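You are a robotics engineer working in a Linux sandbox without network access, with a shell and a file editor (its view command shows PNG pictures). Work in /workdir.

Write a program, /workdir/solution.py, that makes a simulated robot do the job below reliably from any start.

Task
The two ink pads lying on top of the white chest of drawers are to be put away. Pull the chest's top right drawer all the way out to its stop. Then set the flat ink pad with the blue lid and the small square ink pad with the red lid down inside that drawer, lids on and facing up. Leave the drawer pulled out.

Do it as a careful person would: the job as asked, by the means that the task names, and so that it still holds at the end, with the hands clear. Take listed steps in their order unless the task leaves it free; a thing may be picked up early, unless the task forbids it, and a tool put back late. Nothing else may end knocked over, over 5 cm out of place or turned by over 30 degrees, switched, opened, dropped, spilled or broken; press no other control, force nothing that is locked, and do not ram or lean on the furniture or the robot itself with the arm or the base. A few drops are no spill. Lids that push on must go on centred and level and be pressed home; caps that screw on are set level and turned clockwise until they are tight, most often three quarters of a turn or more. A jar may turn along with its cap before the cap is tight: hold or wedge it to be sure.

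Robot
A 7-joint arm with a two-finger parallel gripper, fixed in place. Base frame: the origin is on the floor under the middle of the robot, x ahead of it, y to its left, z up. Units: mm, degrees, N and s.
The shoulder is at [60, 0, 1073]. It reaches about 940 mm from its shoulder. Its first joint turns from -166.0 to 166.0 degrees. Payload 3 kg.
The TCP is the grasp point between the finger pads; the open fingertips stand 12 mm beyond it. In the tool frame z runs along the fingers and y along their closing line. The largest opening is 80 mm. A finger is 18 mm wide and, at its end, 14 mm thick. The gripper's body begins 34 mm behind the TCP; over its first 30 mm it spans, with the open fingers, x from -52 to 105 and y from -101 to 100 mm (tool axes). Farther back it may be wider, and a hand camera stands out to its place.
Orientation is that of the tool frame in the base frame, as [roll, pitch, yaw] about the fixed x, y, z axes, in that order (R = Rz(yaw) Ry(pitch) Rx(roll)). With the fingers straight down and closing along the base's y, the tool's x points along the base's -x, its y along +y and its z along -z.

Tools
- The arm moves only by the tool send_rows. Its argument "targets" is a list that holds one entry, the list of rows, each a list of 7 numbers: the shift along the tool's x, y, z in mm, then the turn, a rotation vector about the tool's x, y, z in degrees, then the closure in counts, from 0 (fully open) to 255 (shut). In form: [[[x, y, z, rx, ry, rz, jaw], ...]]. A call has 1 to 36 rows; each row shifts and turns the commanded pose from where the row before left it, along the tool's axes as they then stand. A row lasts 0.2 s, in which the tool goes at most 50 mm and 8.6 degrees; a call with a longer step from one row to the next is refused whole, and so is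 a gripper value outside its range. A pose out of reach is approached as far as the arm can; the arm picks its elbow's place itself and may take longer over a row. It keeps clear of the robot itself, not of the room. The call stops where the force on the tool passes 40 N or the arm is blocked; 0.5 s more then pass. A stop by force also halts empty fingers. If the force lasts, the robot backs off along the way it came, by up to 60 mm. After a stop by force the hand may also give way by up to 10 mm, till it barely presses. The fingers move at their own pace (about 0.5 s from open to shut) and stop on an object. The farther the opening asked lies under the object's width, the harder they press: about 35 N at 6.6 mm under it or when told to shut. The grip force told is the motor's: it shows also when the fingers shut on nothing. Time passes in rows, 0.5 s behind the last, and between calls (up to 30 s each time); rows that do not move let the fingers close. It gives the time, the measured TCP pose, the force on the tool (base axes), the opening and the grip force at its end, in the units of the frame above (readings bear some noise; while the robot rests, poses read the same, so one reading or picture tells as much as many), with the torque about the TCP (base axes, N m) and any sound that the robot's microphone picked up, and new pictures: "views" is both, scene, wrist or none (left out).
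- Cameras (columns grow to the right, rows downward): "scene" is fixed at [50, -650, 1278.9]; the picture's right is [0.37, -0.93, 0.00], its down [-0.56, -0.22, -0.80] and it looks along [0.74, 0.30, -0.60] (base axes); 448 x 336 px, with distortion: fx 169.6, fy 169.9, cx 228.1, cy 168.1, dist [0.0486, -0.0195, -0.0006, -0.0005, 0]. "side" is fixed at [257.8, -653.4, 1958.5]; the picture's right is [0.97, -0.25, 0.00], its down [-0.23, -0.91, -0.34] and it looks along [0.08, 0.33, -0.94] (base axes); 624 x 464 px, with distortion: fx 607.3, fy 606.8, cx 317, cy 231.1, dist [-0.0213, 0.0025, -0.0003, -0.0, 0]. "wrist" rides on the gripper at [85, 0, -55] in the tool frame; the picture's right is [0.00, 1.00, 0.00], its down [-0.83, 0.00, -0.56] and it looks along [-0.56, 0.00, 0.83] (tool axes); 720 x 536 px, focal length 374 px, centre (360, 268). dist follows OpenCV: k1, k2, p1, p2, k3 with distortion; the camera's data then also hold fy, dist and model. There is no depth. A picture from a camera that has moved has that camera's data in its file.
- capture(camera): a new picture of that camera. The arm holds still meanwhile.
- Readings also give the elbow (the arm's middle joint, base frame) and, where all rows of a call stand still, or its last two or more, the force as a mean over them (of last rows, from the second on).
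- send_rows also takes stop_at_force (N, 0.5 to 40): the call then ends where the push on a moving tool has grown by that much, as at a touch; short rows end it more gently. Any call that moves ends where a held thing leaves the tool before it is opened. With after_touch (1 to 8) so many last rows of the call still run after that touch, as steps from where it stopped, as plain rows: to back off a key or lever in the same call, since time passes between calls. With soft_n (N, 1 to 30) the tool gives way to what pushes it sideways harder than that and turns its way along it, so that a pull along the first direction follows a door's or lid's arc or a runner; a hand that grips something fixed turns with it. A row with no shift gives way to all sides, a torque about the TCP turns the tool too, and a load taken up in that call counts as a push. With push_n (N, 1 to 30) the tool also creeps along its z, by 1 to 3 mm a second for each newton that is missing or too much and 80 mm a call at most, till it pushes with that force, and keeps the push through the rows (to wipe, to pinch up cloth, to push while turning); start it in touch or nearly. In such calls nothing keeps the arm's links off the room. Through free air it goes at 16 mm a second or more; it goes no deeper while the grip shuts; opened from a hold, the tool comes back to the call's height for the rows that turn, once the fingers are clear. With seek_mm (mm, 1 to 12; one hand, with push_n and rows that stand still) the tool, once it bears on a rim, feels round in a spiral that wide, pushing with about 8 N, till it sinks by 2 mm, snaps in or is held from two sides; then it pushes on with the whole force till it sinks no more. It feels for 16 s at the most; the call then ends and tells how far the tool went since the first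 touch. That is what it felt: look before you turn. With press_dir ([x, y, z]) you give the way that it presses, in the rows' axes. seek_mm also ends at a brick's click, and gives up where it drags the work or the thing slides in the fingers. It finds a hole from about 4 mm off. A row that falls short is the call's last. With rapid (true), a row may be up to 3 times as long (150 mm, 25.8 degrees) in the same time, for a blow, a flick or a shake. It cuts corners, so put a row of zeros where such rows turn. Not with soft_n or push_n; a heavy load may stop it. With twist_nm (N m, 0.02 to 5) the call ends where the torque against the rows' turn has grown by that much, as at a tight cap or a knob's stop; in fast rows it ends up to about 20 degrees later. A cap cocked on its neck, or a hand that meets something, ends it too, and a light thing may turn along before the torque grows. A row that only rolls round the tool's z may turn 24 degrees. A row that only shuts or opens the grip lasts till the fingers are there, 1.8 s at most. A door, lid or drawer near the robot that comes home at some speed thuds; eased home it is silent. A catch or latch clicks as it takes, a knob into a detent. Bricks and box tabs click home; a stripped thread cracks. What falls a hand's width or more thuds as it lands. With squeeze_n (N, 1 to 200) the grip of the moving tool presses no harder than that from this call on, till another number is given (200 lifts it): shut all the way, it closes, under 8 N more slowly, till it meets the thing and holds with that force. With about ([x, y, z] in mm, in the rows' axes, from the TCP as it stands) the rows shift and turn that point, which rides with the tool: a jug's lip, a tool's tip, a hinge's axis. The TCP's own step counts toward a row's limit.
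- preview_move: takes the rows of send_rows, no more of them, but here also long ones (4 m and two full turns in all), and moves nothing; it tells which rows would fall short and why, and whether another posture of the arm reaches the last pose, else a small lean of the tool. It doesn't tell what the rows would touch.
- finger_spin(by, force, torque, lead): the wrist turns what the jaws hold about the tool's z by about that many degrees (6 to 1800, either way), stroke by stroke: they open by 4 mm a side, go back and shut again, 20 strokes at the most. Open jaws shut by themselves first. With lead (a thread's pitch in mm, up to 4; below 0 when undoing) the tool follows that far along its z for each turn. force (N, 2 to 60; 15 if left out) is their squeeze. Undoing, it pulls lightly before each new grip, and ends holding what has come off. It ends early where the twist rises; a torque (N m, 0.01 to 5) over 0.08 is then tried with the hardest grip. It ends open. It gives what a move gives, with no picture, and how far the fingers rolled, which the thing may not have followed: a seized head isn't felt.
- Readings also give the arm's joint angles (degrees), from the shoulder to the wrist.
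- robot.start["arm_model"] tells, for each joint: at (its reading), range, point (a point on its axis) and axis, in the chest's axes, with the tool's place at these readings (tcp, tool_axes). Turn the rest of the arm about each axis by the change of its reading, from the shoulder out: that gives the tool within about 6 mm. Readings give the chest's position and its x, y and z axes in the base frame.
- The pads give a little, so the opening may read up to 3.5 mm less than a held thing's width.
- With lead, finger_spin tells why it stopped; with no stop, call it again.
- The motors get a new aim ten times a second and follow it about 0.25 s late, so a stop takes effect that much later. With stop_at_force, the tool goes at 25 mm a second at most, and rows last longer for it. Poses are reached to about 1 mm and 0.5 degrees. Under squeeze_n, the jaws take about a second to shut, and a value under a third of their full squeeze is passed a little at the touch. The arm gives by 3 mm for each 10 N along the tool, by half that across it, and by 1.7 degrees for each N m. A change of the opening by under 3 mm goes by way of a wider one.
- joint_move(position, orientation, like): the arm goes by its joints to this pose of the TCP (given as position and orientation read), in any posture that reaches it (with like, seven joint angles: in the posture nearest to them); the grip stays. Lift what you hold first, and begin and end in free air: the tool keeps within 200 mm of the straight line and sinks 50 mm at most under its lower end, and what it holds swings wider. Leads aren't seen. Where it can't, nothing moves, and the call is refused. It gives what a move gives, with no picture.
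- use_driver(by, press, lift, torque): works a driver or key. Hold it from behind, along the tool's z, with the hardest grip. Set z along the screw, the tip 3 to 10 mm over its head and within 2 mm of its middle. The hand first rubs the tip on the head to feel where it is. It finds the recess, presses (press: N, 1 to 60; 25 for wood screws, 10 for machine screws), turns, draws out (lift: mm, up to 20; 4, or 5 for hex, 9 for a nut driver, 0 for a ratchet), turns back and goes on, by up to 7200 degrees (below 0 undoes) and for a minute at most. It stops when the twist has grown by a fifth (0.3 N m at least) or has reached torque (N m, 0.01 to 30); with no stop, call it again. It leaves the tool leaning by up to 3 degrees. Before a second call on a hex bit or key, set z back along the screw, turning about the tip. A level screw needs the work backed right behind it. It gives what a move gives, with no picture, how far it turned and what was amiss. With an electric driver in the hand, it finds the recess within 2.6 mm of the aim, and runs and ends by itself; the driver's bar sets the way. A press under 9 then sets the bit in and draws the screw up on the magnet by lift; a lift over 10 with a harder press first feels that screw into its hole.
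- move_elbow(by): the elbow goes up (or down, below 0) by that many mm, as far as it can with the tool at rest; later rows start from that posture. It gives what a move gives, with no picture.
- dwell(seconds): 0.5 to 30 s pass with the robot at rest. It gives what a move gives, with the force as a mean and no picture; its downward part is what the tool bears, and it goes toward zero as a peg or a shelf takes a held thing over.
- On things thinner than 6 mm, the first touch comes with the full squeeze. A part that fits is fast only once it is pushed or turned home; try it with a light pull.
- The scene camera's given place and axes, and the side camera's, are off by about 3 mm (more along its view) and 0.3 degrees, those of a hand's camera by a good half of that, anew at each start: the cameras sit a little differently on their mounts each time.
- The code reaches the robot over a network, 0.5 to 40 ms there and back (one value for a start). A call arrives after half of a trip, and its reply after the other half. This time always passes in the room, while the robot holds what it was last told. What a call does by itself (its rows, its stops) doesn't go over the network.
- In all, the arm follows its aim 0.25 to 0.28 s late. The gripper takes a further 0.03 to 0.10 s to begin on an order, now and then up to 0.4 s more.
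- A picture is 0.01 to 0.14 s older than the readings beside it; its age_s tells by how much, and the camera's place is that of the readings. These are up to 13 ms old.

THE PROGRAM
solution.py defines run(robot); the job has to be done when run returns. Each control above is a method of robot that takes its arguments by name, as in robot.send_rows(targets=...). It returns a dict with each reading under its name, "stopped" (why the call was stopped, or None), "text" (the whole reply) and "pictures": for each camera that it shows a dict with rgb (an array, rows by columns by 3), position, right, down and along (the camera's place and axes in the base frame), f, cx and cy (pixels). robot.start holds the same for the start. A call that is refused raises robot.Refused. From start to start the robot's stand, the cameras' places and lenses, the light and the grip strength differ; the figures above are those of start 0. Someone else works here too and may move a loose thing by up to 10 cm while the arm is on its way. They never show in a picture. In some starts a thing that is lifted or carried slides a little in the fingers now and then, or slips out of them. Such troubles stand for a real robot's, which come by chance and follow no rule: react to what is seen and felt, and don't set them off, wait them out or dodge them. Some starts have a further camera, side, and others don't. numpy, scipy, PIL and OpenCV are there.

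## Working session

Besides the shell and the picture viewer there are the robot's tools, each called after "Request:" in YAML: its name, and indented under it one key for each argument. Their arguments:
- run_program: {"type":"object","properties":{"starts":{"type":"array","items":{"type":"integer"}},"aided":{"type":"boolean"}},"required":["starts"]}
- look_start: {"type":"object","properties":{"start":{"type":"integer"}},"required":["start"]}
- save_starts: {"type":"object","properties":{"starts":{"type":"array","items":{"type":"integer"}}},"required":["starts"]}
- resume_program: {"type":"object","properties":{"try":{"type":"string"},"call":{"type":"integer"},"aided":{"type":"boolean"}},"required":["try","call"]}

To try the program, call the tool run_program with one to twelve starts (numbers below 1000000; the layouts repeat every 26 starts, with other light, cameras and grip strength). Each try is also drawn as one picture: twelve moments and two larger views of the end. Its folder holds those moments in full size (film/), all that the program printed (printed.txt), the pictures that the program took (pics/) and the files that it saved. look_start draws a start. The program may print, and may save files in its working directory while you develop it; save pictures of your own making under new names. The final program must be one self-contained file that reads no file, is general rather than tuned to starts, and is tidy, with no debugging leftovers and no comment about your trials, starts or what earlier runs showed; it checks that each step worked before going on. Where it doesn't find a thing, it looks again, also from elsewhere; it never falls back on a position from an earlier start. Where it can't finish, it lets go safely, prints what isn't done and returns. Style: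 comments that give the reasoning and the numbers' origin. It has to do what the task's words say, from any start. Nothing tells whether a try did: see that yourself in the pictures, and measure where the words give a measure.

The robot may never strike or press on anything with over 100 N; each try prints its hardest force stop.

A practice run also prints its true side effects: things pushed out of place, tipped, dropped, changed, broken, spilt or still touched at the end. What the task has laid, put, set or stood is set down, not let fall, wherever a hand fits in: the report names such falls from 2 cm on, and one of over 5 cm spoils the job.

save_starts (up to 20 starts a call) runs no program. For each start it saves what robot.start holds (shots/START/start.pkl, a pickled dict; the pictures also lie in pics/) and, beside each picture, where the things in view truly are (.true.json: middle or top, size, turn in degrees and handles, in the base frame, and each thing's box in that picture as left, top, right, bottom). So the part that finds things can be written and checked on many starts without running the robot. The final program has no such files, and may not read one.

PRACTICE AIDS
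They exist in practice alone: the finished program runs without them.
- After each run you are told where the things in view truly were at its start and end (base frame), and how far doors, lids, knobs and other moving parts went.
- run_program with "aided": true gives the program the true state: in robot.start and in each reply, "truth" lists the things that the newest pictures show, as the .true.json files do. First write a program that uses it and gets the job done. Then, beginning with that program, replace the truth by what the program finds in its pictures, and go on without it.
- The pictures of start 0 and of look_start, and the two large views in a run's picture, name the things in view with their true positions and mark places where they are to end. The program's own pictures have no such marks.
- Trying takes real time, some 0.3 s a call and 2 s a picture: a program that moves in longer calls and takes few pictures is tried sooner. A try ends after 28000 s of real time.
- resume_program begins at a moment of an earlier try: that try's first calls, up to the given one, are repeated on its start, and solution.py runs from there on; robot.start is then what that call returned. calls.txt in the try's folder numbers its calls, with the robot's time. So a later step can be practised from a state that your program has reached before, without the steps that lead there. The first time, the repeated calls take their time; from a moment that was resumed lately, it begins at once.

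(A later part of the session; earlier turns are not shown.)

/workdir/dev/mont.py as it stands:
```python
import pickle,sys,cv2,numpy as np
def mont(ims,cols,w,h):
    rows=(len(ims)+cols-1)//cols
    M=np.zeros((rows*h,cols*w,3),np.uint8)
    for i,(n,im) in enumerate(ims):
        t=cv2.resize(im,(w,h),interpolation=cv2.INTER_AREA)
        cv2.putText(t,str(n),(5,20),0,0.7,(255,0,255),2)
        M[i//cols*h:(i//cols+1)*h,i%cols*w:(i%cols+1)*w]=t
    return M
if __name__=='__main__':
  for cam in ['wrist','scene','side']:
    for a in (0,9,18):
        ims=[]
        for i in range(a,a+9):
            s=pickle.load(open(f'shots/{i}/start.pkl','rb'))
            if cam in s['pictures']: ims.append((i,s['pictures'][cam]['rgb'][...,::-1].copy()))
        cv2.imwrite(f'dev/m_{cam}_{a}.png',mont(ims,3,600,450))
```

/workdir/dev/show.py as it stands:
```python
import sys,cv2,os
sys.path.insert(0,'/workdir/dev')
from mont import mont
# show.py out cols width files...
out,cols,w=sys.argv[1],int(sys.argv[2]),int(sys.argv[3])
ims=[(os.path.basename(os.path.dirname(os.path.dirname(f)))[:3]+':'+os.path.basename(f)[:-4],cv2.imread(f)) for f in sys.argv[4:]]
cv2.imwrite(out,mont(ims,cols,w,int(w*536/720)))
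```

```bash
cd /workdir && ls runs/008_start0 && head -32 runs/008_start0/log.txt | cut -c1-230; echo; cut -c1-250 runs/008_start1/log.txt
```

```text
calls.txt
film
film.png
log.txt
pics
printed.txt
solution.py
1 send 5  t3.9 p[ 314.3 -369.8 1161.7] F[-0.3, -0.7, 0.2] op 80.2 q[ -8 -27 -40 126 -18  76  -8]   [blue [ 681. -341.  867.]] [red [ 488. -530.  867.]] [red lid [ 488. -530.  874.]]
2 send 1 {'views': 'wrist'} t4.6 p[ 313.6 -370.  1161.8] F[0.4, 0.1, 0.2] op 80.2 q[ -8 -27 -40 126 -18  76  -8]   [blue [ 681. -341.  867.]] [red [ 488. -530.  867.]] [red lid [ 488. -530.  874.]]
3 send 3  t8.1 p[ 149.6 -184.4 1168.6] F[0.2, -0.1, -0.2] op 80.2 q[ -6 -20 -33 122 -11  76  10]   [blue [ -59.4 -374.3  867. ]] [red [ -56.  -104.2  867. ]] [red lid [ -56.  -104.2  874. ]] [blue lid [ -59.4 -374.3  874. ]]
4 send 1 {'views': 'wrist'} t8.8 p[ 149.6 -184.1 1168.5] F[-0.1, 0.2, 0.0] op 80.2 q[ -6 -20 -33 122 -11  75  10]   [blue [ -59.4 -374.3  867. ]] [red [ -56.  -104.2  867. ]] [red lid [ -56.  -104.2  874. ]] [blue lid [ -59.4 -374
* survey() ->  F([ 375.  -564.5],135.06)
5 send 7  t11.2 p[  59.4   20.8 1049.9] F[0.2, -0.5, -0.2] op 80.2 q[-18  14 -50 110  12  62 -28]   [blue [ -58.7 -374.4  867. ]] [red [ -55.6 -104.2  867. ]] [red lid [ -55.6 -104.2  874. ]] [blue lid [ -58.7 -374.4  874. ]]
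6 send 1 {'views': 'wrist'} t11.9 p[  59.5   20.4 1050.1] F[-0.4, -0.1, 0.0] op 80.2 q[-18  14 -50 110  12  62 -28]   [blue [ -58.7 -374.4  867. ]] [red [ -55.6 -104.2  867. ]] [red lid [ -55.6 -104.2  874. ]] [blue lid [ -58.7 -3
* find_chest() -> None F([ 372.7 -567.5],135.12)
7 send 4  t13.4 p[ 200.1   -2.7 1000.2] F[-0.1, -0.5, -0.4] op 80.2 q[-13   0 -52 127  -7  72 -17]   [blue [ -58.6 -378.   867. ]] [red [ -55.2 -107.9  867. ]] [red lid [ -55.2 -107.9  874. ]]
8 send 1 {'views': 'wrist'} t14.1 p[ 199.6   -2.5 1000.6] F[0.1, 0.3, -0.6] op 80.2 q[-13   1 -52 126  -6  72 -17]   [blue [ -58.6 -378.   867. ]] [red [ -55.2 -107.9  867. ]] [red lid [ -55.2 -107.9  874. ]]
* see_drawer() -> ( 113.5)
9 send 1  t14.9 p[ 199.6   -2.5 1000.6] F[-0.4, 0.0, 0.7] op 80.2 q[-13   1 -52 126  -6  72 -17]   [blue [ -58.6 -378.   867. ]] [red [ -55.2 -107.9  867. ]] [red lid [ -55.2 -107.9  874. ]]
10 send 3  t16.0 p[260.4   1.  949.7] F[-0.5, -0.4, -0.2] op 80.2 q[-20 -21 -54 152 -26  43  -8]   [blue [ -58.6 -378.   867. ]] [red [ -55.2 -107.9  867. ]] [red lid [ -55.2 -107.9  874. ]]
11 send 18  t20.2 p[228.6  29.8 900.1] F[-0.3, 0.9, 0.9] op 80.2 q[  -1  -73 -105  153   35   19  -39]   [blue [ -58.6 -378.   867. ]] [red [ -55.2 -107.9  867. ]] [red lid [ -55.2 -107.9  874. ]]
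12 send 4  t22.3 p[179.5  26.2 758.4] F[-0.5, 0.4, -0.1] op 80.2 q[  15  -89 -122  136   29   17  -50]   [blue [ -58.6 -378.   867. ]] [red [ -55.2 -107.9  867. ]] [red lid [ -55.2 -107.9  874. ]]
13 send 11 {'stop_at_force': 8} t25.8 p[136.   -2.8 750.6] F[-0.1, -0.6, -0.6] op 80.2 q[  23  -93 -120  132   38   12  -58]   [blue [ -58.6 -378.   867. ]] [red [ -55.2 -107.9  867. ]] [red lid [ -55.2 -107.9  874. ]] [blue lid [
14 send 1  t27.1 p[136.7  -1.5 750.5] F[-1.3, 0.5, -0.3] op 0.2 q[  23  -92 -120  132   38   12  -58]   [blue [ -58.6 -378.   867. ]] [red [ -55.2 -107.9  867. ]] [red lid [ -55.2 -107.9  874. ]] [blue lid [ -58.6 -378.   874. ]]
15 send 1  t28.2 p[136.3  -2.7 750.4] F[-0.7, 0.0, 1.3] op 79.3 q[  23  -93 -120  132   38   12  -58]   [blue [ -58.6 -378.   867. ]] [red [ -55.2 -107.9  867. ]] [red lid [ -55.2 -107.9  874. ]] [blue lid [ -58.6 -378.   874. ]]
16 send 2  t29.1 p[167.1  16.  757.4] F[-0.2, 0.2, -0.2] op 79.3 q[  18  -88 -121  135   38   16  -56]   [blue [ -58.6 -378.   867. ]] [red [ -55.2 -107.9  867. ]] [red lid [ -55.2 -107.9  874. ]]
17 send 5  t30.6 p[176.5  19.9 949.5] F[0.0, 0.2, 0.4] op 79.3 q[  6 -72 -97 150  45  15 -39]   [blue [ -58.6 -378.   867. ]] [red [ -55.2 -107.9  867. ]] [red lid [ -55.2 -107.9  874. ]]
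* pull_handle() !! the fingers missed the handle
18 send 18  t34.9 p[200.6   0.7 998. ] F[-0.1, 0.2, 0.4] op 79.3 q[ 32  -5 -97 126 -12  72 -14]   [blue [ -58.6 -378.   867. ]] [red [ -55.2 -107.9  867. ]] [red lid [ -55.2 -107.9  874. ]]
19 send 1 {'views': 'wrist'} t35.6 p[200.6   0.7 998.1] F[0.5, 0.0, 0.7] op 79.3 q[ 32  -5 -97 126 -12  72 -14]   [blue [ -58.6 -378.   867. ]] [red [ -55.2 -107.9  867. ]] [red lid [ -55.2 -107.9  874. ]]
* see_drawer() -> ( 114.5)
20 send 1  t36.5 p[200.6   0.7 998.1] F[-0.2, 0.1, 0.3] op 79.3 q[ 32  -5 -97 126 -12  72 -14]   [blue [ -58.6 -378.   867. ]] [red [ -55.2 -107.9  867. ]] [red lid [ -55.2 -107.9  874. ]]
21 send 3  t37.7 p[258.5  -1.3 950.1] F[-0.4, -0.8, -0.1] op 79.3 q[  55   22 -124  152   27   44  -46]   [blue [ -58.6 -378.   867. ]] [red [ -55.2 -107.9  867. ]] [red lid [ -55.2 -107.9  874. ]]
22 send 18  t41.8 p[228.7  30.8 901. ] F[-0.1, 0.2, -0.4] op 79.3 q[  37  -21 -136  147   87   66  -67]   [blue [ -58.6 -378.   867. ]] [red [ -55.2 -107.9  867. ]] [red lid [ -55.2 -107.9  874. ]]
23 send 4  t43.2 p[180.7  25.2 757. ] F[-0.7, 0.0, 0.4] op 79.3 q[  49  -53 -144  130   84   54  -80]   [blue [ -58.6 -378.   867. ]] [red [ -55.2 -107.9  867. ]] [red lid [ -55.2 -107.9  874. ]]
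24 send 11 {'stop_at_force': 8} t45.9 p[138.3  -1.5 751.7] F[0.0, 0.4, -0.5] op 79.3 q[  54  -56 -142  127   90   50  -82]   [blue [ -58.6 -378.   867. ]] [red [ -55.2 -107.9  867. ]] [red lid [ -55.2 -107.9  874. ]] [blue lid [ -
25 send 1  t47.2 p[138.3  -1.4 752.2] F[-0.7, -0.4, -0.6] op 0.0 q[  54  -56 -142  127   90   50  -82]   [blue [ -58.6 -378.   867. ]] [red [ -55.2 -107.9  867. ]] [red lid [ -55.2 -107.9  874. ]] [blue lid [ -58.6 -378.   874. ]]
26 send 1  t48.3 p[138.3  -1.4 752.2] F[0.3, 0.0, 0.2] op 80.0 q[  54  -56 -142  127   90   50  -82]   [blue [ -58.6 -378.   867. ]] [red [ -55.2 -107.9  867. ]] [red lid [ -55.2 -107.9  874. ]] [blue lid [ -58.6 -378.   874. ]]
27 send 2  t49.2 p[169.2  17.  755.7] F[-0.7, 0.4, -0.4] op 80.0 q[  50  -54 -144  130   86   53  -80]   [blue [ -58.6 -378.   867. ]] [red [ -55.2 -107.9  867. ]] [red lid [ -55.2 -107.9  874. ]]

1 send 6  t4.3 p[ 305.9  468.7 1088.8] F[0.3, -0.6, 0.6] op 80.1 q[ 60  -4   2 120   0  64  18]   [blue [376. 787. 867.]] [red [566. 594. 867.]] [red lid [566. 594. 874.]] [blue lid [376. 787. 874.]]
2 send 1 {'views': 'wrist'} t5.0 p[ 305.9  468.6 1088.8] F[0.0, 0.0, 0.4] op 80.1 q[ 60  -4   2 120   0  64  18]   [blue [376. 787. 867.]] [red [566. 594. 867.]] [red lid [566. 594. 874.]] [blue lid [376. 787. 874.]]
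3 send 3  t8.4 p[ 149.3 -184.5 1168.8] F[-0.9, -0.5, -1.2] op 80.1 q[58  5  1 98  0 77 15]   [blue [ -58.9 -370.1  867. ]] [red [-58.9 -99.3 867. ]] [red lid [-58.9 -99.3 874. ]] [blue lid [ -58.9 -370.1  874. ]]
4 send 1 {'views': 'wrist'} t9.2 p[ 149.9 -184.4 1168.9] F[1.2, 0.3, 0.4] op 80.1 q[58  5  1 98  0 77 15]   [blue [ -58.9 -370.1  867. ]] [red [-58.9 -99.3 867. ]] [red lid [-58.9 -99.3 874. ]] [blue lid [ -58.9 -370.1  874. ]]
* survey() ->  F([595.1 483.3],224.69)
5 send 7  t11.6 p[  58.4   19.4 1053. ] F[-1.0, 0.5, 0.3] op 80.1 q[47 21 -8 92  3 66 -7]   [blue [ -57.8 -370.   867. ]] [red [-57.2 -99.1 867. ]] [red lid [-57.2 -99.1 874. ]] [blue lid [ -57.8 -370.   874. ]]
6 send 1 {'views': 'wrist'} t12.3 p[  58.7   19.9 1053.3] F[-0.5, -1.1, -0.6] op 80.1 q[47 21 -8 93  3 66 -7]   [blue [ -57.8 -370.   867. ]] [red [-57.2 -99.1 867. ]] [red lid [-57.2 -99.1 874. ]] [blue lid [ -57.8 -370.   874. ]]
* find_chest() -> None F([601.5 479.3],224.74)
7 send 4  t13.8 p[ 199.9   -0.9 1000.5] F[-0.2, -1.4, -0.4] op 80.1 q[ 48  12  -8 111   0  77  -5]   [blue [ -56.4 -377.3  867. ]] [red [ -55.5 -106.5  867. ]] [red lid [ -55.5 -106.5  874. ]]
8 send 1 {'views': 'wrist'} t14.6 p[ 199.5   -1.  1000.7] F[0.5, -0.3, -0.4] op 80.1 q[ 48  12  -8 111   0  77  -5]   [blue [ -56.4 -377.3  867. ]] [red [ -55.5 -106.5  867. ]] [red lid [ -55.5 -106.5  874. ]]
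* see_drawer() -> ( None)
9 send 1  t15.4 p[ 199.4   -0.9 1000.7] F[0.4, 0.1, 0.3] op 80.1 q[ 48  12  -8 111   0  77  -5]   [blue [ -56.4 -377.3  867. ]] [red [ -55.5 -106.5  867. ]] [red lid [ -55.5 -106.5  874. ]]
10 send 3  t16.6 p[144.9  -2.  949.5] F[-0.4, 0.3, 0.3] op 80.1 q[ 47  14  -7 120   2  47  -5]   [blue [ -56.4 -377.3  867. ]] [red [ -55.5 -106.5  867. ]] [red lid [ -55.5 -106.5  874. ]] [blue lid [ -56.4 -377.3  874. ]]
11 send 18  t20.8 p[115.8  32.4 899.1] F[-0.4, -0.6, 0.1] op 80.1 q[ 20  26   6 129 124  64 -66]   [blue [ -56.4 -377.3  867. ]] [red [ -55.5 -106.5  867. ]] [red lid [ -55.5 -106.5  874. ]] [blue lid [ -56.4 -377.3  874. ]]
12 send 4  t22.2 p[ 66.8  23.6 759.5] F[0.0, -0.5, 0.2] op 80.1 q[ 22  51   6 110 126  66 -73]   [blue [ -56.4 -377.3  867. ]] [red [ -55.5 -106.5  867. ]] [red lid [ -55.5 -106.5  874. ]] [blue lid [ -56.4 -377.3  874. ]]
13 send 11 {'stop_at_force': 8} t24.9 p[ 22.7   0.1 749.3] F[-0.1, 0.3, -0.3] op 80.1 q[ 25  56   8 101 128  61 -71]   [blue [ -56.4 -377.3  867. ]] [red [ -55.5 -106.5  867. ]] [red lid [ -55.5 -106.5  874. ]] [blue lid [ -56.4 -377.3  874. ]]
14 send 1  t26.3 p[ 22.9  -0.  750.6] F[-0.9, -0.3, 2.0] op 12.0 q[ 25  56   8 101 128  61 -71]   [blue [ -56.4 -377.3  867. ]] [red [ -55.5 -106.5  867. ]] [red lid [ -55.5 -106.5  874. ]] [blue lid [ -56.4 -377.3  874. ]]
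15 send 29 {'stop_at_force': 30} t32.7 p[160.9   0.5 750.5] F[2.6, 1.1, -0.8] op 12.0 q[ 19  45   6 127 128  73 -82]   [blue [ -56.4 -377.3  867. ]] [red [ -55.5 -106.5  867. ]] [red lid [ -55.5 -106.5  874. ]]
16 send 1  t33.8 p[161.7  -0.3 750.1] F[-0.6, -0.4, -0.6] op 80.0 q[ 19  45   6 127 127  73 -82]   [blue [ -56.4 -377.3  867. ]] [red [ -55.5 -106.5  867. ]] [red lid [ -55.5 -106.5  874. ]]
17 send 2  t34.8 p[191.8  17.2 756.8] F[0.7, 0.7, -0.8] op 80.0 q[ 17  43   5 132 124  76 -82]   [blue [ -56.4 -377.3  867. ]] [red [ -55.5 -106.5  867. ]] [red lid [ -55.5 -106.5  874. ]]
18 send 5  t36.3 p[201.9  19.4 948.1] F[-0.6, -0.2, 0.1] op 80.0 q[ 16   8   8 147 122  66 -64]   [blue [ -56.4 -377.3  867. ]] [red [ -55.5 -106.5  867. ]] [red lid [ -55.5 -106.5  874. ]]
* pull_handle() -> None travel 138.0
19 send 18  t40.5 p[ 199.9   -0.2 1001.3] F[-0.1, -1.0, 0.3] op 80.0 q[ 31  12  10 111  -3  77  -2]   [blue [ -56.4 -377.3  867. ]] [red [ -55.5 -106.5  867. ]] [red lid [ -55.5 -106.5  874. ]]
20 send 1 {'views': 'wrist'} t41.3 p[ 199.9   -0.2 1001.4] F[0.0, 0.7, 0.9] op 80.0 q[ 31  12  10 111  -3  77  -2]   [blue [ -56.4 -377.3  867. ]] [red [ -55.5 -106.5  867. ]] [red lid [ -55.5 -106.5  874. ]]
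* see_drawer() -> ( 142.8)
21 send 1  t42.5 p[ 199.9   -0.2 1001.4] F[-0.5, 0.1, 0.4] op 0.0 q[ 31  12  10 111  -3  77  -2]   [blue [ -56.4 -377.3  867. ]] [red [ -55.5 -106.5  867. ]] [red lid [ -55.5 -106.5  874. ]]
22 send 4  t44.0 p[ 89.9   0.6 891.2] F[0.5, 0.3, -0.3] op 0.0 q[35 33  7 96 -5 63  0]   [blue [ -56.4 -377.3  867. ]] [red [ -55.5 -106.5  867. ]] [red lid [ -55.5 -106.5  874. ]]
23 send 14 {'stop_at_force': 5} t47.4 p[ 86.6   0.5 826.1] F[0.4, -0.1, -0.1] op 0.0 q[35 40  7 96 -6 57  0]   [blue [ -56.4 -377.3  867. ]] [red [ -55.5 -106.5  867. ]] [red lid [ -55.5 -106.5  874. ]]
24 send 34 {'stop_at_force': 20} t57.2 p[300.9   0.5 824.6] F[3.4, 1.6, -2.9] op 0.0 q[ 31  13   8 144  -5  35  -1] stopped in row 29: the force on the tool changed by as much as was asked; the commanded po  [blue [ -56.4 -377.3  867. ]] [red [ -55.5
25 send 1  t57.9 p[291.7   0.3 824.3] F[0.8, 0.7, 0.2] op 0.0 q[ 31  14   8 142  -5  36  -1]   [blue [ -56.4 -377.3  867. ]] [red [ -55.5 -106.5  867. ]] [red lid [ -55.5 -106.5  874. ]]
26 send 9 {'stop_at_force': 20} t59.5 p[301.1   0.4 824.6] F[0.9, 1.3, 0.5] op 0.0 q[ 31  13   8 144  -5  35  -1] stopped in row 4: the force on the tool changed by as much as was asked; the commanded pos  [blue [ -56.4 -377.3  867. ]] [red [ -55.5 -
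27 send 1  t60.2 p[292.3   1.  824. ] F[-1.0, 0.0, -0.5] op 0.0 q[ 31  14   8 142  -5  37  -2]   [blue [ -56.4 -377.3  867. ]] [red [ -55.5 -106.5  867. ]] [red lid [ -55.5 -106.5  874. ]]
28 send 1  t61.4 p[292.3   0.8 823.8] F[0.9, 0.0, -0.1] op 80.0 q[ 31  14   8 142  -5  37  -2]   [blue [ -56.4 -377.3  867. ]] [red [ -55.5 -106.5  867. ]] [red lid [ -55.5 -106.5  874. ]]
* pull_panel() -> True travel 345.4
29 send 5  t63.0 p[292.3   1.3 930.9] F[-0.2, -0.9, 1.1] op 80.0 q[ 30  -1  10 141  -1  52  -5]   [blue [ -56.4 -377.3  867. ]] [red [ -55.5 -106.5  867. ]] [red lid [ -55.5 -106.5  874. ]]
30 send 3  t64.1 p[ 198.8   -0.2 1000.4] F[0.9, -0.6, -0.5] op 80.0 q[ 31  12  10 111  -3  77  -2]   [blue [ -56.4 -377.3  867. ]] [red [ -55.5 -106.5  867. ]] [red lid [ -55.5 -106.5  874. ]]
31 send 1 {'views': 'wrist'} t64.9 p[ 198.7   -0.2 1000.2] F[0.5, 0.0, 0.9] op 80.0 q[ 31  12  10 111  -3  77  -2]   [blue [ -56.4 -377.3  867. ]] [red [ -55.5 -106.5  867. ]] [red lid [ -55.5 -106.5  874. ]]
* see_drawer() -> ( 343.8)
* open_drawer() -> None
32 send 1  t65.8 p[199.8  -0.4 999.6] F[0.0, 0.3, 0.8] op 80.0 q[ 31  12  10 111  -3  77  -2]   [blue [ -56.4 -377.3  867. ]] [red [ -55.5 -106.5  867. ]] [red lid [ -55.5 -106.5  874. ]]
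33 send 1 {'views': 'wrist'} t66.5 p[199.9  -0.5 999.5] F[0.0, 0.1, -0.4] op 80.0 q[ 31  12  10 111  -3  77  -2]   [blue [ -56.4 -377.3  867. ]] [red [ -55.5 -106.5  867. ]] [red lid [ -55.5 -106.5  874. ]]
* see_drawer() -> ( 343.0)
* choose_spot( blu -1) -> [236. -24.]
34 send 1  t67.5 p[199.9  -0.5 999.5] F[-0.1, -0.3, -0.4] op 80.0 q[ 31  12  10 111  -3  77  -2]   [blue [ -56.4 -377.3  867. ]] [red [ -55.5 -106.5  867. ]] [red lid [ -55.5 -106.5  874. ]]
35 send 28  t73.7 p[ -24.4 -355.  1001.2] F[-0.3, -0.2, 1.2] op 80.0 q[  35   47   43   84  -52   31 -151]   [blue [ -56.4 -377.3  867. ]] [red [ -55.5 -106.5  867. ]] [blue lid [ -56.4 -377.3  874. ]] [red lid [ -55.5 -106.5  874. ]]
36 send 1 {'views': 'wrist'} t74.4 p[ -24.4 -354.5 1000.7] F[0.2, 0.3, 0.1] op 80.0 q[  34   47   42   84  -52   31 -151]   [blue [ -56.4 -377.3  867. ]] [red [ -55.5 -106.5  867. ]] [blue lid [ -56.4 -377.3  874. ]] [red lid [ -55.5 -106.5  874. ]]
* locate( blu) -> (Lid([ -56.5 -376.9  880. ],90.1,tilt 0.0) )
* plan -> (90.1 ([ -50. -376.] [ -36. -362.] [ -36. -316.] [ -24. -304.]))
37 send 2  t76.5 p[ -60.4 -377.4  940.6] F[-0.2, -0.3, 0.6] op 80.0 q[  45   63   41   59  -47   47 -161]   [blue [ -56.4 -377.3  867. ]] [red [ -55.5 -106.5  867. ]] [blue lid [ -56.4 -377.3  874. ]] [red lid [ -55.5 -106.5  874. ]]
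38 send 1 {'views': 'wrist'} t78.1 p[ -60.3 -377.5  939.1] F[0.4, 0.1, -0.5] op 80.0 q[  45   63   41   59  -47   47 -161]   [blue [ -56.4 -377.3  867. ]] [red [ -55.5 -106.5  867. ]] [blue lid [ -56.4 -377.3  874. ]] [red lid [ -55.5 -106.5  874. ]]
* hover( blu Lid([ -56.5 -376.9  880. ],90.1,tilt 0.0) [-3.  -1.3 14.6] ) -> Lid([ -56.4 -376.8  880. ],90.3,tilt 0.0)
39 send 1  t79.4 p[ -60.3 -377.5  940.1] F[0.7, 0.2, -0.5] op 0.2 q[  45   63   42   59  -47   47 -161]   [blue [ -56.4 -377.3  867. ]] [red [ -55.5 -106.5  867. ]] [blue lid [ -56.4 -377.3  874. ]] [red lid [ -55.5 -106.5  874. ]]
40 send 2  t80.4 p[ -58.8 -378.1  906.9] F[0.1, 0.1, 0.4] op 0.2 q[  46   65   40   60  -48   44 -160]   [blue [ -56.4 -377.3  867. ]] [red [ -55.5 -106.5  867. ]] [blue lid [ -56.4 -377.3  874. ]] [red lid [ -55.5 -106.5  874. ]]
41 send 10 {'stop_at_force': 3} t82.6 p[ -58.8 -378.1  894.6] F[-0.3, -0.5, -0.5] op 0.2 q[  46   66   40   59  -48   43 -160] stopped in row 8: the force on the tool changed by as much as was asked; the commanded pos  [blue [ -56.4 -377.3  867. ]] [
< truncated lines 96-101 >
...06.5  874. ]]
47 send 1  t91.8 p[ -27.  -305.7  928. ] F[-0.5, -0.1, -0.2] op 79.8 q[  32   52   42   82  -48   37 -159]   [blue [ -24.9 -304.3  867. ]] [red [ -55.5 -106.5  867. ]] [blue lid [ -24.9 -304.3  874. ]] [red lid [ -55.5 -106.5  874. ]]
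* slide( blu Lid([ -56.5 -376.9  880. ],90.1,tilt 0.0) ([ -50. -376.] [ -36. -362.] [ -36. -316.] [ -24. -304.])) -> None
48 send 1  t92.5 p[ -27.  -305.7  928. ] F[0.0, 0.2, 0.6] op 79.8 q[  32   52   42   82  -48   37 -159]   [blue [ -24.9 -304.3  867. ]] [red [ -55.5 -106.5  867. ]] [blue lid [ -24.9 -304.3  874. ]] [red lid [ -55.5 -106.5  874. ]]
49 send 1  t93.3 p[ -26.8 -305.7  929.7] F[-0.6, 0.6, 0.5] op 79.8 q[  32   52   42   82  -48   37 -159]   [blue [ -24.9 -304.3  867. ]] [red [ -55.5 -106.5  867. ]] [blue lid [ -24.9 -304.3  874. ]] [red lid [ -55.5 -106.5  874. ]]
50 send 3  t94.5 p[  14.9 -290.1 1002.2] F[1.0, 0.1, 0.2] op 79.8 q[  25   36   43  100  -51   24 -147]   [blue [ -24.9 -304.3  867. ]] [red [ -55.5 -106.5  867. ]] [blue lid [ -24.9 -304.3  874. ]] [red lid [ -55.5 -106.5  874. ]]
51 send 1 {'views': 'wrist'} t95.3 p[  14.7 -290.3 1002.3] F[0.0, -0.3, -0.4] op 79.8 q[  25   36   43  100  -51   24 -147]   [blue [ -24.9 -304.3  867. ]] [red [ -55.5 -106.5  867. ]] [blue lid [ -24.9 -304.3  874. ]] [red lid [ -55.5 -106.5  874. ]
* locate( blu) -> (Lid([ -25.2 -304.2  880. ],90.0,tilt 0.0) )
* plan -> (90.0 ())
52 send 18  t99.7 p[ -26.3 -296.2  922.4] F[-0.7, 0.3, 0.2] op 79.8 q[ 51  61  26  49 -24  74 -63]   [blue [ -24.9 -304.3  867. ]] [red [ -55.5 -106.5  867. ]] [blue lid [ -24.9 -304.3  874. ]] [red lid [ -55.5 -106.5  874. ]]
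53 send 1 {'views': 'wrist'} t100.5 p[ -26.2 -296.3  922.4] F[-0.8, 0.1, 0.2] op 79.8 q[ 51  61  26  49 -24  74 -63]   [blue [ -24.9 -304.3  867. ]] [red [ -55.5 -106.5  867. ]] [blue lid [ -24.9 -304.3  874. ]] [red lid [ -55.5 -106.5  874. ]]
* hover( blu Lid([ -25.2 -304.2  880. ],90.0,tilt 0.0) [0. 8. 0.] ) -> Lid([ -25.1 -305.2  880. ],90.0,tilt 0.0)
54 send 1  t101.4 p[ -26.2 -296.3  922.4] F[-0.5, -0.1, 0.0] op 79.8 q[ 51  61  26  49 -24  74 -63]   [blue [ -24.9 -304.3  867. ]] [red [ -55.5 -106.5  867. ]] [blue lid [ -24.9 -304.3  874. ]] [red lid [ -55.5 -106.5  874. ]]
55 send 2  t102.4 p[ -25.3 -296.2  899.9] F[-0.1, 0.0, 0.1] op 79.8 q[ 51  62  26  50 -24  72 -63]   [blue [ -24.9 -304.3  867. ]] [red [ -55.5 -106.5  867. ]] [blue lid [ -24.9 -304.3  874. ]] [red lid [ -55.5 -106.5  874. ]]
56 send 1  t103.1 p[ -24.6 -297.1  899.4] F[1.0, -0.3, 0.2] op 79.8 q[ 51  62  26  51 -24  72 -63]   [blue [ -24.9 -304.3  867. ]] [red [ -55.5 -106.5  867. ]] [blue lid [ -24.9 -304.3  874. ]] [red lid [ -55.5 -106.5  874. ]]
57 send 9 {'stop_at_force': 4} t105.5 p[ -25.2 -297.8  875.1] F[-0.2, 0.4, 1.2] op 79.8 q[ 51  64  26  51 -25  70 -62]   [blue [ -24.9 -304.3  867. ]] [red [ -55.5 -106.5  867. ]] [blue lid [ -24.9 -304.3  874. ]] [red lid [ -55.5 -106.5  874. ]]
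58 send 1  t107.0 p[ -25.1 -298.   875. ] F[0.6, -0.9, 0.2] op 67.4 q[ 51  64  26  51 -25  70 -62]   [blue [ -24.9 -304.3  867. ]] [red [ -55.5 -106.5  867. ]] [blue lid [ -24.9 -304.3  874. ]] [red lid [ -55.5 -106.5  874. ]]
* pick( blu Lid([ -25.2 -304.2  880. ],90.0,tilt 0.0) 90.0) -> None
59 send 2  t107.9 p[ -24.8 -297.   914.6] F[0.4, 0.5, 0.2] op 67.4 q[ 51  61  26  50 -24  73 -63]   [blue [ -24.9 -302.9  907. ]] [red [ -55.5 -106.5  867. ]] [blue lid [ -24.9 -302.9  914. ]] [red lid [ -55.5 -106.5  874. ]]
60 send 12  t111.1 p[-49.1 -25.6 915.7] F[0.5, 0.0, -1.2] op 67.4 q[  22   58   38   62  -33   70 -167]   [blue [-43.1 -25.8 908. ]] [red [ -55.5 -106.5  867. ]] [blue lid [-43.1 -25.8 915. ]] [red lid [ -55.5 -106.5  874. ]]
61 send 10  t113.8 p[229.3 -22.8 913.9] F[-0.6, -0.1, -0.5] op 67.4 q[ -20   11   62  138  -16   38 -171]   [blue [236.2 -22.4 907. ]] [red [ -55.5 -106.5  867. ]] [blue lid [236.2 -22.4 913. ]] [red lid [ -55.5 -106.5  874. ]]
62 send 5  t115.3 p[228.5 -24.2 779.6] F[-0.6, 0.4, -0.9] op 67.4 q[   0   32   37  134  -46   27 -150]   [blue [234.8 -23.8 772. ]] [red [ -55.5 -106.5  867. ]] [blue lid [234.8 -23.8 779. ]] [red lid [ -55.5 -106.5  874. ]]
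63 send 1 {'views': 'wrist'} t116.1 p[228.8 -24.1 779.9] F[-0.8, -0.5, -1.0] op 67.4 q[   0   32   37  134  -46   27 -150]   [blue [234.8 -23.8 773. ]] [red [ -55.5 -106.5  867. ]] [blue lid [234.8 -23.8 779. ]] [red lid [ -55.5 -106.5  874. ]]
* held_lid( blu) -> Lid([236.1 -24.1 785.1],179.9,tilt 1.1) rel [-7.4 -0.  -5.2]
64 send 25 {'stop_at_force': 3} t121.6 p[227.6 -23.1 714.7] F[-0.1, -0.3, 0.6] op 67.4 q[   8   42   27  129  -55   22 -143] stopped in row 25: the force on the tool changed by as much as was asked; the commanded po  [blue [234.  -23.1 707. ]] [red [
65 send 1  t122.6 p[227.6 -23.1 714.6] F[-0.3, -0.3, -0.6] op 80.1 q[   8   42   27  129  -55   22 -143]   [blue [234.  -23.1 707. ]] [red [ -55.5 -106.5  867. ]] [blue lid [234.  -23.1 713. ]] [red lid [ -55.5 -106.5  874. ]]
66 send 3  t123.8 p[228.3 -22.9 769.2] F[-0.6, -0.3, -0.1] op 80.1 q[   1   34   35  133  -48   26 -148]   [blue [234.  -23.1 707. ]] [red [ -55.5 -106.5  867. ]] [blue lid [234.  -23.1 713. ]] [red lid [ -55.5 -106.5  874. ]]
* set_down( blu [236. -24.]) -> None
67 send 1  t124.5 p[228.  -22.9 769. ] F[0.4, -0.2, 0.4] op 80.1 q[   1   34   35  133  -47   26 -148]   [blue [234.  -23.1 707. ]] [red [ -55.5 -106.5  867. ]] [blue lid [234.  -23.1 713. ]] [red lid [ -55.5 -106.5  874. ]]
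68 send 1 {'views': 'wrist'} t125.3 p[228.  -22.9 769. ] F[-0.2, -0.3, 0.3] op 80.1 q[   1   34   35  133  -48   26 -148]   [blue [234.  -23.1 707. ]] [red [ -55.5 -106.5  867. ]] [blue lid [234.  -23.1 713. ]] [red lid [ -55.5 -106.5  874. ]]
69 send 1  t126.2 p[228.  -22.9 769. ] F[-0.2, 0.0, -0.6] op 80.1 q[   1   34   35  133  -48   26 -148]   [blue [234.  -23.1 707. ]] [red [ -55.5 -106.5  867. ]] [blue lid [234.  -23.1 713. ]] [red lid [ -55.5 -106.5  874. ]]
70 send 3  t127.3 p[234.2  23.6 742.7] F[-0.1, -0.6, -0.1] op 80.1 q[  -1   37   31  132  -51   24 -151]   [blue [234.  -23.1 707. ]] [red [ -55.5 -106.5  867. ]] [blue lid [234.  -23.1 713. ]] [red lid [ -55.5 -106.5  874. ]]
71 send 10 {'stop_at_force': 3} t129.5 p[234.9  24.3 731.2] F[0.3, 0.5, 0.6] op 80.1 q[   1   39   29  131  -53   23 -150] stopped in row 8: the force on the tool changed by as much as was asked; the commanded pos  [blue [234.  -23.1 707. ]] [red [ -
* touch_lid( blu Lid([235.2 -22.8 719. ],-179.9,tilt 0.0) [ 0. 47. 12.]) -> None
72 send 4 {'push_n': 12} t130.9 p[234.3  24.2 730.6] F[-0.7, -1.2, 11.5] op 80.0 q[   0   39   30  131  -52   22 -151]   [blue [232.6 -23.1 707. ]] [red [ -55.5 -106.5  867. ]] [blue lid [232.6 -23.1 713. ]] [red lid [ -55.5 -106.5  874. ]]
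73 send 12 {'push_n': 5} t133.8 p[233.8 -20.8 730.8] F[-0.3, -1.8, 5.6] op 79.7 q[   5   39   30  131  -53   22 -144]   [blue [232.1 -67.7 707. ]] [red [ -55.5 -106.5  867. ]] [blue lid [232.1 -67.7 713. ]] [red lid [ -55.5 -106.5  874. ]]
74 send 8  t136.0 p[233.1 -22.3 928.4] F[-0.3, -0.5, 0.1] op 80.0 q[ -27    8   69  139  -12   39 -174]   [blue [232.8 -68.4 707. ]] [red [ -55.5 -106.5  867. ]] [blue lid [232.8 -68.4 713. ]] [red lid [ -55.5 -106.5  874. ]]
* press_home( blu -46) -> None
* put_away( blu -1) -> None
75 send 1  t136.8 p[232.8 -21.1 930.3] F[0.9, 0.4, 0.2] op 80.0 q[ -28    8   70  138  -11   40 -174]   [blue [232.8 -68.4 707. ]] [red [ -55.5 -106.5  867. ]] [blue lid [232.8 -68.4 713. ]] [red lid [ -55.5 -106.5  874. ]]
76 send 25  t142.3 p[200.9  -0.  999.1] F[-0.1, -0.6, -0.1] op 80.0 q[ -6  18  51 111 -14  79   6]   [blue [232.8 -68.4 707. ]] [red [ -55.5 -106.5  867. ]] [blue lid [232.8 -68.4 713. ]] [red lid [ -55.5 -106.5  874. ]]
77 send 1 {'views': 'wrist'} t143.1 p[200.7  -0.1 999.2] F[-0.4, -0.5, -0.1] op 80.0 q[ -6  18  51 111 -14  79   6]   [blue [232.8 -68.4 707. ]] [red [ -55.5 -106.5  867. ]] [blue lid [232.8 -68.4 713. ]] [red lid [ -55.5 -106.5  874. ]]
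* see_drawer() -> ( 343.8)
* choose_spot( red 1) -> [214.  24.]
78 send 1  t144.1 p[200.7  -0.1 999.2] F[-0.1, -0.3, -0.3] op 80.0 q[ -6  18  51 111 -14  79   6]   [blue [232.8 -68.4 707. ]] [red [ -55.5 -106.5  867. ]] [blue lid [232.8 -68.4 713. ]] [red lid [ -55.5 -106.5  874. ]]
79 send 25  t149.6 p[ -16.1  -97.9 1001.1] F[0.3, -0.2, 0.1] op 80.0 q[  -5   48   64  100  -74   35 -137]   [blue [232.8 -68.4 707. ]] [red [ -55.5 -106.5  867. ]] [red lid [ -55.5 -106.5  874. ]]
80 send 1 {'views': 'wrist'} t150.4 p[ -16.   -97.3 1000.9] F[0.7, -0.4, -0.4] op 80.0 q[  -5   48   64  100  -74   35 -136]   [blue [232.8 -68.4 707. ]] [red [ -55.5 -106.5  867. ]] [red lid [ -55.5 -106.5  874. ]]
* locate( red) -> (Lid([ -54.9 -106.4  880. ],90.5,tilt 0.0) )
* plan -> (180.5 ())
81 send 5  t152.6 p[ -54.8 -106.7  925. ] F[0.2, -0.7, 0.4] op 80.0 q[  23   68   58   54  -52   80 -159]   [blue [232.8 -68.4 707. ]] [red [ -55.5 -106.5  867. ]] [red lid [ -55.5 -106.5  874. ]]
82 send 1 {'views': 'wrist'} t153.3 p[ -55.3 -106.9  925.2] F[0.7, 0.4, -0.7] op 80.0 q[  23   68   58   54  -53   80 -159]   [blue [232.8 -68.4 707. ]] [red [ -55.5 -106.5  867. ]] [red lid [ -55.5 -106.5  874. ]] [blue lid [232.8 -68.4 713. ]]
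* hover( red Lid([ -54.9 -106.4  880. ],90.5,tilt 0.0) [-0. -0.  0.] ) -> Lid([ -55.2 -106.6  880. ],0.7,tilt 0.0)
83 send 1  t154.4 p[ -55.3 -106.8  925.3] F[-0.2, 0.0, -0.1] op 53.9 q[  23   68   58   54  -53   80 -159]   [blue [232.8 -68.4 707. ]] [red [ -55.5 -106.5  867. ]] [red lid [ -55.5 -106.5  874. ]] [blue lid [232.8 -68.4 713. ]]
84 send 2  t155.4 p[ -55.2 -107.   900.4] F[0.7, 0.5, 0.3] op 53.9 q[  23   69   57   55  -53   78 -158]   [blue [232.8 -68.4 707. ]] [red [ -55.5 -106.5  867. ]] [red lid [ -55.5 -106.5  874. ]] [blue lid [232.8 -68.4 713. ]]
85 send 9 {'stop_at_force': 4} t157.7 p[ -54.5 -107.2  874.5] F[-0.2, 0.2, 0.1] op 53.9 q[  23   71   56   56  -54   75 -158]   [blue [232.8 -68.4 707. ]] [red [ -55.5 -106.5  867. ]] [red lid [ -55.5 -106.5  874. ]] [blue lid [232.8 -68.4 713. ]]
86 send 1  t159.4 p[ -54.4 -107.2  874.7] F[0.0, -0.1, 0.3] op 37.5 q[  22   71   56   56  -54   75 -158]   [blue [232.8 -68.4 707. ]] [red [ -54.8 -107.2  867. ]] [red lid [ -54.8 -107.2  874. ]] [blue lid [232.8 -68.4 713. ]]
* pick( red Lid([ -54.9 -106.4  880. ],90.5,tilt 0.0) 180.5) -> None
87 send 2  t160.4 p[ -54.9 -107.7  915.6] F[0.5, -0.4, -0.3] op 37.5 q[  22   69   59   55  -54   79 -158]   [blue [232.8 -68.4 707. ]] [red [ -55.5 -107.9  908. ]] [red lid [ -55.5 -107.9  915. ]] [blue lid [232.8 -68.4 713. ]]
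88 send 5  t161.9 p[-55.8  24.3 914.6] F[0.1, 0.1, -0.3] op 37.5 q[  13   68   57   55  -53   78 -167]   [blue [232.8 -68.4 707. ]] [red [-56.8  24.3 908. ]] [red lid [-56.8  24.3 914. ]] [blue lid [232.8 -68.4 713. ]]
89 send 9  t164.4 p[214.5  22.6 913.7] F[-1.7, 0.5, 0.0] op 37.5 q[ -41   42   80  131  -53   55 -151]   [blue [232.8 -68.4 707. ]] [red [214.  22. 907.]] [red lid [214.  22. 913.]] [blue lid [232.8 -68.4 713. ]]
90 send 5  t165.9 p[215.2  27.8 780.7] F[0.5, 0.5, 0.5] op 37.5 q[ -26   51   58  128  -69   45 -143]   [blue [232.8 -68.4 707. ]] [red [214.   27.7 774. ]] [red lid [214.   27.7 780. ]] [blue lid [232.8 -68.4 713. ]]
91 send 1  t166.7 p[213.9  24.2 780.8] F[0.0, 0.2, 0.2] op 37.5 q[ -26   51   58  127  -69   45 -143]   [blue [232.8 -68.4 707. ]] [red [213.3  24.2 774. ]] [red lid [213.3  24.2 780. ]] [blue lid [232.8 -68.4 713. ]]
92 send 1 {'views': 'wrist'} t167.5 p[214.   24.1 780.7] F[-0.8, 0.8, 0.3] op 37.5 q[ -26   51   58  127  -69   45 -143]   [blue [232.8 -68.4 707. ]] [red [213.3  24.2 774. ]] [red lid [213.3  24.2 780. ]] [blue lid [232.8 -68.4 713. ]]
* held_lid( red) -> Lid([213.9  24.1 786.7],180.0,tilt 0.2) rel [-0.  0. -6.]
93 send 25 {'stop_at_force': 3} t173.0 p[212.5  22.5 713.6] F[0.1, -0.3, 1.2] op 37.5 q[ -19   58   50  123  -77   42 -139] stopped in row 25: the force on the tool changed by as much as was asked; the commanded po  [blue [232.8 -68.4 707. ]] [red [2
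94 send 1  t174.0 p[213.3  22.9 713.8] F[-1.0, -0.3, 0.2] op 54.4 q[ -19   58   50  123  -77   42 -139]   [blue [232.8 -68.4 707. ]] [red [211.9  22.7 707. ]] [red lid [211.9  22.7 713. ]] [blue lid [232.8 -68.4 713. ]]
95 send 3  t175.2 p[212.7  21.8 768.7] F[-0.2, -0.5, 0.3] op 54.4 q[ -24   52   56  127  -70   44 -142]   [blue [232.8 -68.4 707. ]] [red [211.9  22.7 707. ]] [red lid [211.9  22.7 713. ]] [blue lid [232.8 -68.4 713. ]]
* set_down( red [214.  24.]) -> None
96 send 1  t175.9 p[212.4  21.4 768.8] F[-1.4, 0.1, 0.1] op 54.4 q[ -24   52   56  127  -70   44 -142]   [blue [232.8 -68.4 707. ]] [red [211.9  22.7 707. ]] [red lid [211.9  22.7 713. ]] [blue lid [232.8 -68.4 713. ]]
97 send 1 {'views': 'wrist'} t176.7 p[212.4  21.4 768.8] F[-0.2, -0.6, -0.4] op 54.4 q[ -24   52   56  127  -70   44 -142]   [blue [232.8 -68.4 707. ]] [red [211.9  22.7 707. ]] [red lid [211.9  22.7 713. ]] [blue lid [232.8 -68.4 713. ]]
98 send 1  t178.1 p[212.5  21.5 768.8] F[-0.3, 0.0, -0.9] op 0.0 q[ -24   52   56  127  -70   44 -142]   [blue [232.8 -68.4 707. ]] [red [211.9  22.7 707. ]] [red lid [211.9  22.7 713. ]] [blue lid [232.8 -68.4 713. ]]
99 send 2  t179.1 p[212.9  21.6 742.5] F[1.2, 0.1, 0.7] op 0.0 q[ -21   54   53  125  -73   43 -141]   [blue [232.8 -68.4 707. ]] [red [211.9  22.7 707. ]] [red lid [211.9  22.7 713. ]] [blue lid [232.8 -68.4 713. ]]
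100 send 10 {'stop_at_force': 3} t181.4 p[213.5  23.8 731.3] F[-0.5, 0.8, 0.2] op 0.0 q[ -21   56   52  124  -75   42 -140] stopped in row 9: the force on the tool changed by as much as was asked; the commanded pos  [blue [232.8 -68.4 707. ]] [red [2
* touch_lid( red Lid([213.1  22.4 719. ],0.0,tilt 0.0) [ 0.  0. 12.]) -> None
101 send 4 {'push_n': 12} t182.7 p[212.8  23.8 730.9] F[-0.1, -0.1, 10.1] op 0.0 q[ -20   56   52  124  -75   42 -140]   [blue [232.8 -68.4 707. ]] [red [211.2  22.  707. ]] [red lid [211.2  22.  713. ]] [blue lid [232.8 -68.4 713. ]]
102 send 8  t184.9 p[214.   26.1 924.8] F[0.7, -0.1, 0.5] op 0.0 q[ -42   40   82  131  -50   55 -153]   [blue [232.8 -68.4 707. ]] [red [211.2  22.  707. ]] [red lid [211.2  22.  713. ]] [blue lid [232.8 -68.4 713. ]]
* press_home( red 0) -> None
* put_away( red 1) -> None
103 send 1  t185.7 p[213.4  24.7 930.3] F[0.3, -0.5, -0.1] op 0.0 q[ -42   40   82  130  -50   56 -153]   [blue [232.8 -68.4 707. ]] [red [211.2  22.  707. ]] [red lid [211.2  22.  713. ]] [blue lid [232.8 -68.4 713. ]]
104 send 26  t191.5 p[200.3  -1.6 999.9] F[-0.1, 0.3, -0.4] op 0.0 q[-11  20  57 111 -16  79   8]   [blue [232.8 -68.4 707. ]] [red [211.2  22.  707. ]] [red lid [211.2  22.  713. ]] [blue lid [232.8 -68.4 713. ]]
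105 send 1 {'views': 'wrist'} t192.3 p[ 200.4   -1.3 1000. ] F[0.5, -0.8, 0.8] op 0.0 q[-11  20  57 111 -16  79   8]   [blue [232.8 -68.4 707. ]] [red [211.2  22.  707. ]] [red lid [211.2  22.  713. ]] [blue lid [232.8 -68.4 713. ]]
* see_drawer() -> ( 343.8)
```

```bash
cd /workdir && python3 dev/show.py dev/v.png 3 520 runs/008_start0/pics/{004,006,008}_wrist.png runs/008_start1/pics/{008,020,077}_wrist.png
```

```text
[ WARN:0@0.018] global loadsave.cpp:275 findDecoder imread_('runs/008_start0/pics/004_wrist.png'): can't open/read file: check file path/integrity
[ WARN:0@0.019] global loadsave.cpp:275 findDecoder imread_('runs/008_start0/pics/006_wrist.png'): can't open/read file: check file path/integrity
[ WARN:0@0.019] global loadsave.cpp:275 findDecoder imread_('runs/008_start0/pics/008_wrist.png'): can't open/read file: check file path/integrity
[ WARN:0@0.047] global loadsave.cpp:275 findDecoder imread_('runs/008_start1/pics/020_wrist.png'): can't open/read file: check file path/integrity
[ WARN:0@0.047] global loadsave.cpp:275 findDecoder imread_('runs/008_start1/pics/077_wrist.png'): can't open/read file: check file path/integrity
Traceback (most recent call last):
  File "/workdir/dev/show.py", line 7, in <module>
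    cv2.imwrite(out,mont(ims,cols,w,int(w*536/720)))
                    ~~~~^^^^^^^^^^^^^^^^^^^^^^^^^^^
  File "/workdir/dev/mont.py", line 6, in mont
    t=cv2.resize(im,(w,h),interpolation=cv2.INTER_AREA)
cv2.error: OpenCV(4.12.0) /io/opencv/modules/imgproc/src/resize.cpp:4208: error: (-215:Assertion failed) !ssize.empty() in function 'resize'
```

View /workdir/dev/v.png

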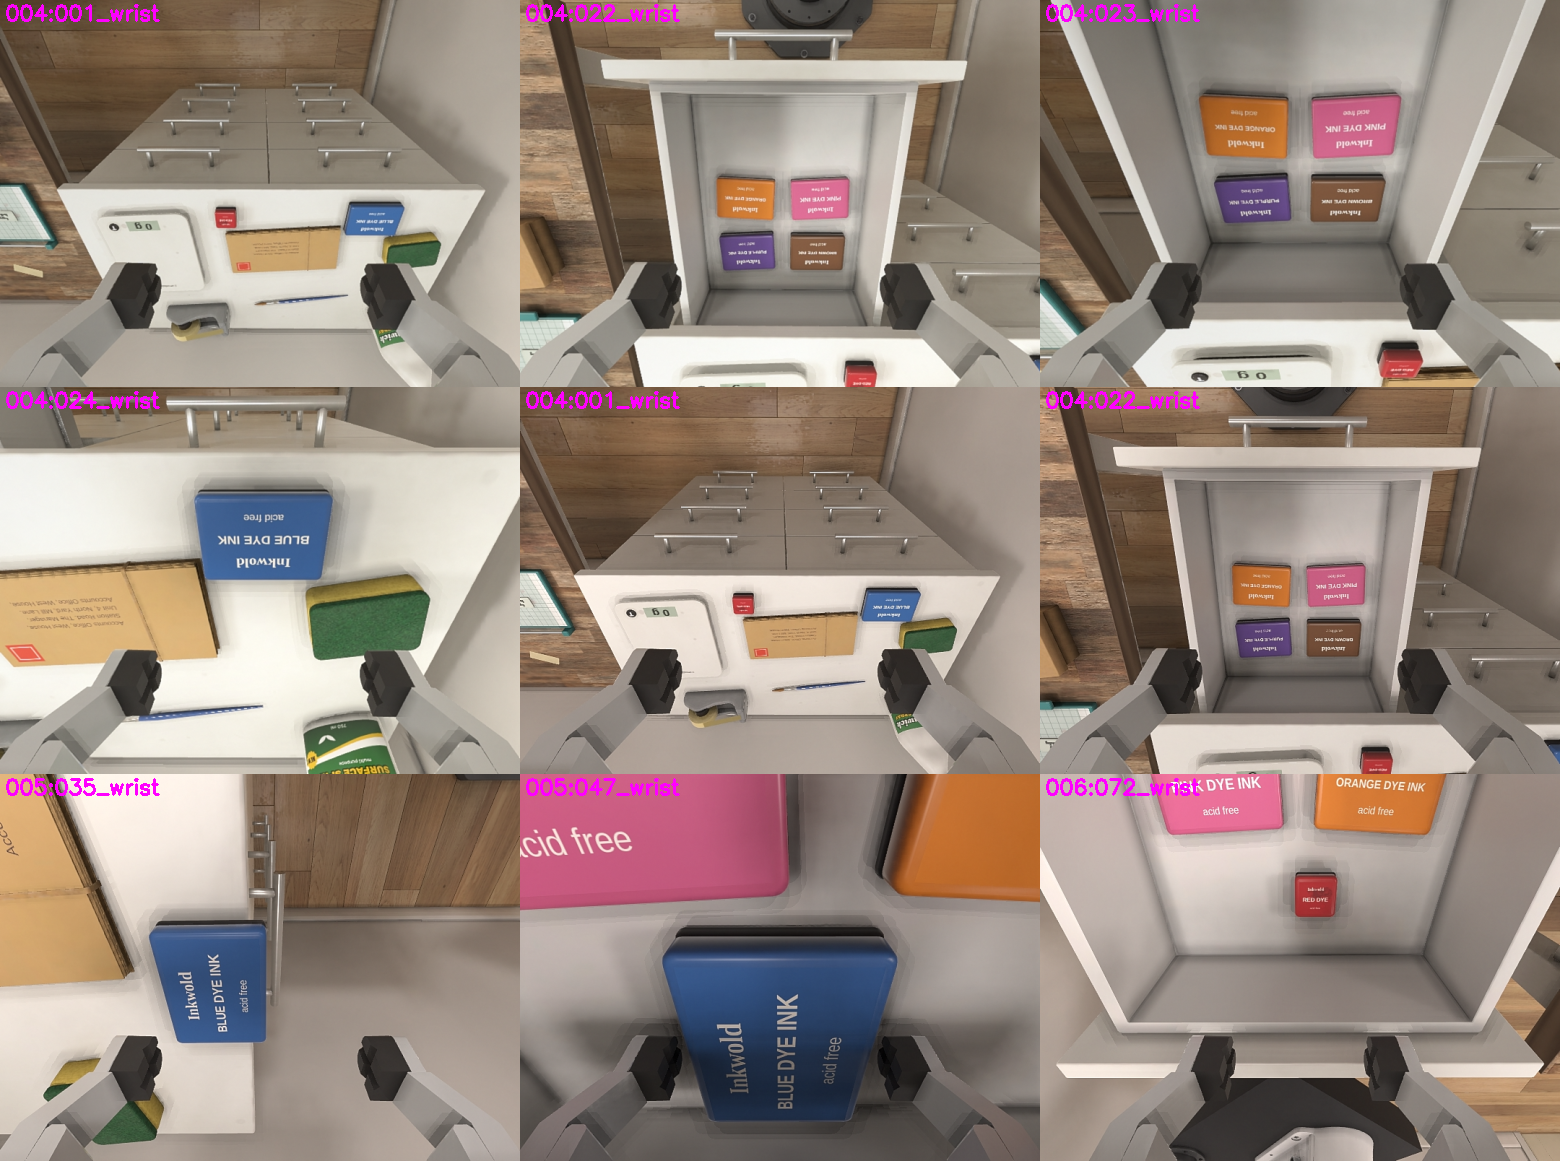

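```bash
cd /workdir && ls runs/008_start0/pics runs/008_start1/pics | grep wrist.png | tr '\n' ' '; grep -c . runs/008_start1/calls.txt; sed -n 1,9p runs/008_start1/calls.txt
```

```text
000_wrist.png 002_wrist.png 005_wrist.png 007_wrist.png 010_wrist.png 024_wrist.png 038_wrist.png 053_wrist.png 067_wrist.png 082_wrist.png 095_wrist.png 000_wrist.png 002_wrist.png 005_wrist.png 008_wrist.png 010_wrist.png 026_wrist.png 040_wrist.png 042_wrist.png 046_wrist.png 048_wrist.png 064_wrist.png 067_wrist.png 079_wrist.png 085_wrist.png 096_wrist.png 100_wrist.png 103_wrist.png 114_wrist.png 120_wrist.png 129_wrist.png 105
1 4.3 s send_rows
2 5.0 s send_rows
3 8.4 s send_rows
4 9.2 s send_rows
5 11.6 s send_rows
6 12.3 s send_rows
7 13.8 s send_rows
8 14.6 s send_rows
9 15.4 s send_rows
```

```bash
cd /workdir && python3 dev/show.py dev/v.png 3 480 runs/008_start0/pics/{005,007,010}_wrist.png runs/008_start1/pics/{010,026,103}_wrist.png
```

```text
(no output)
```

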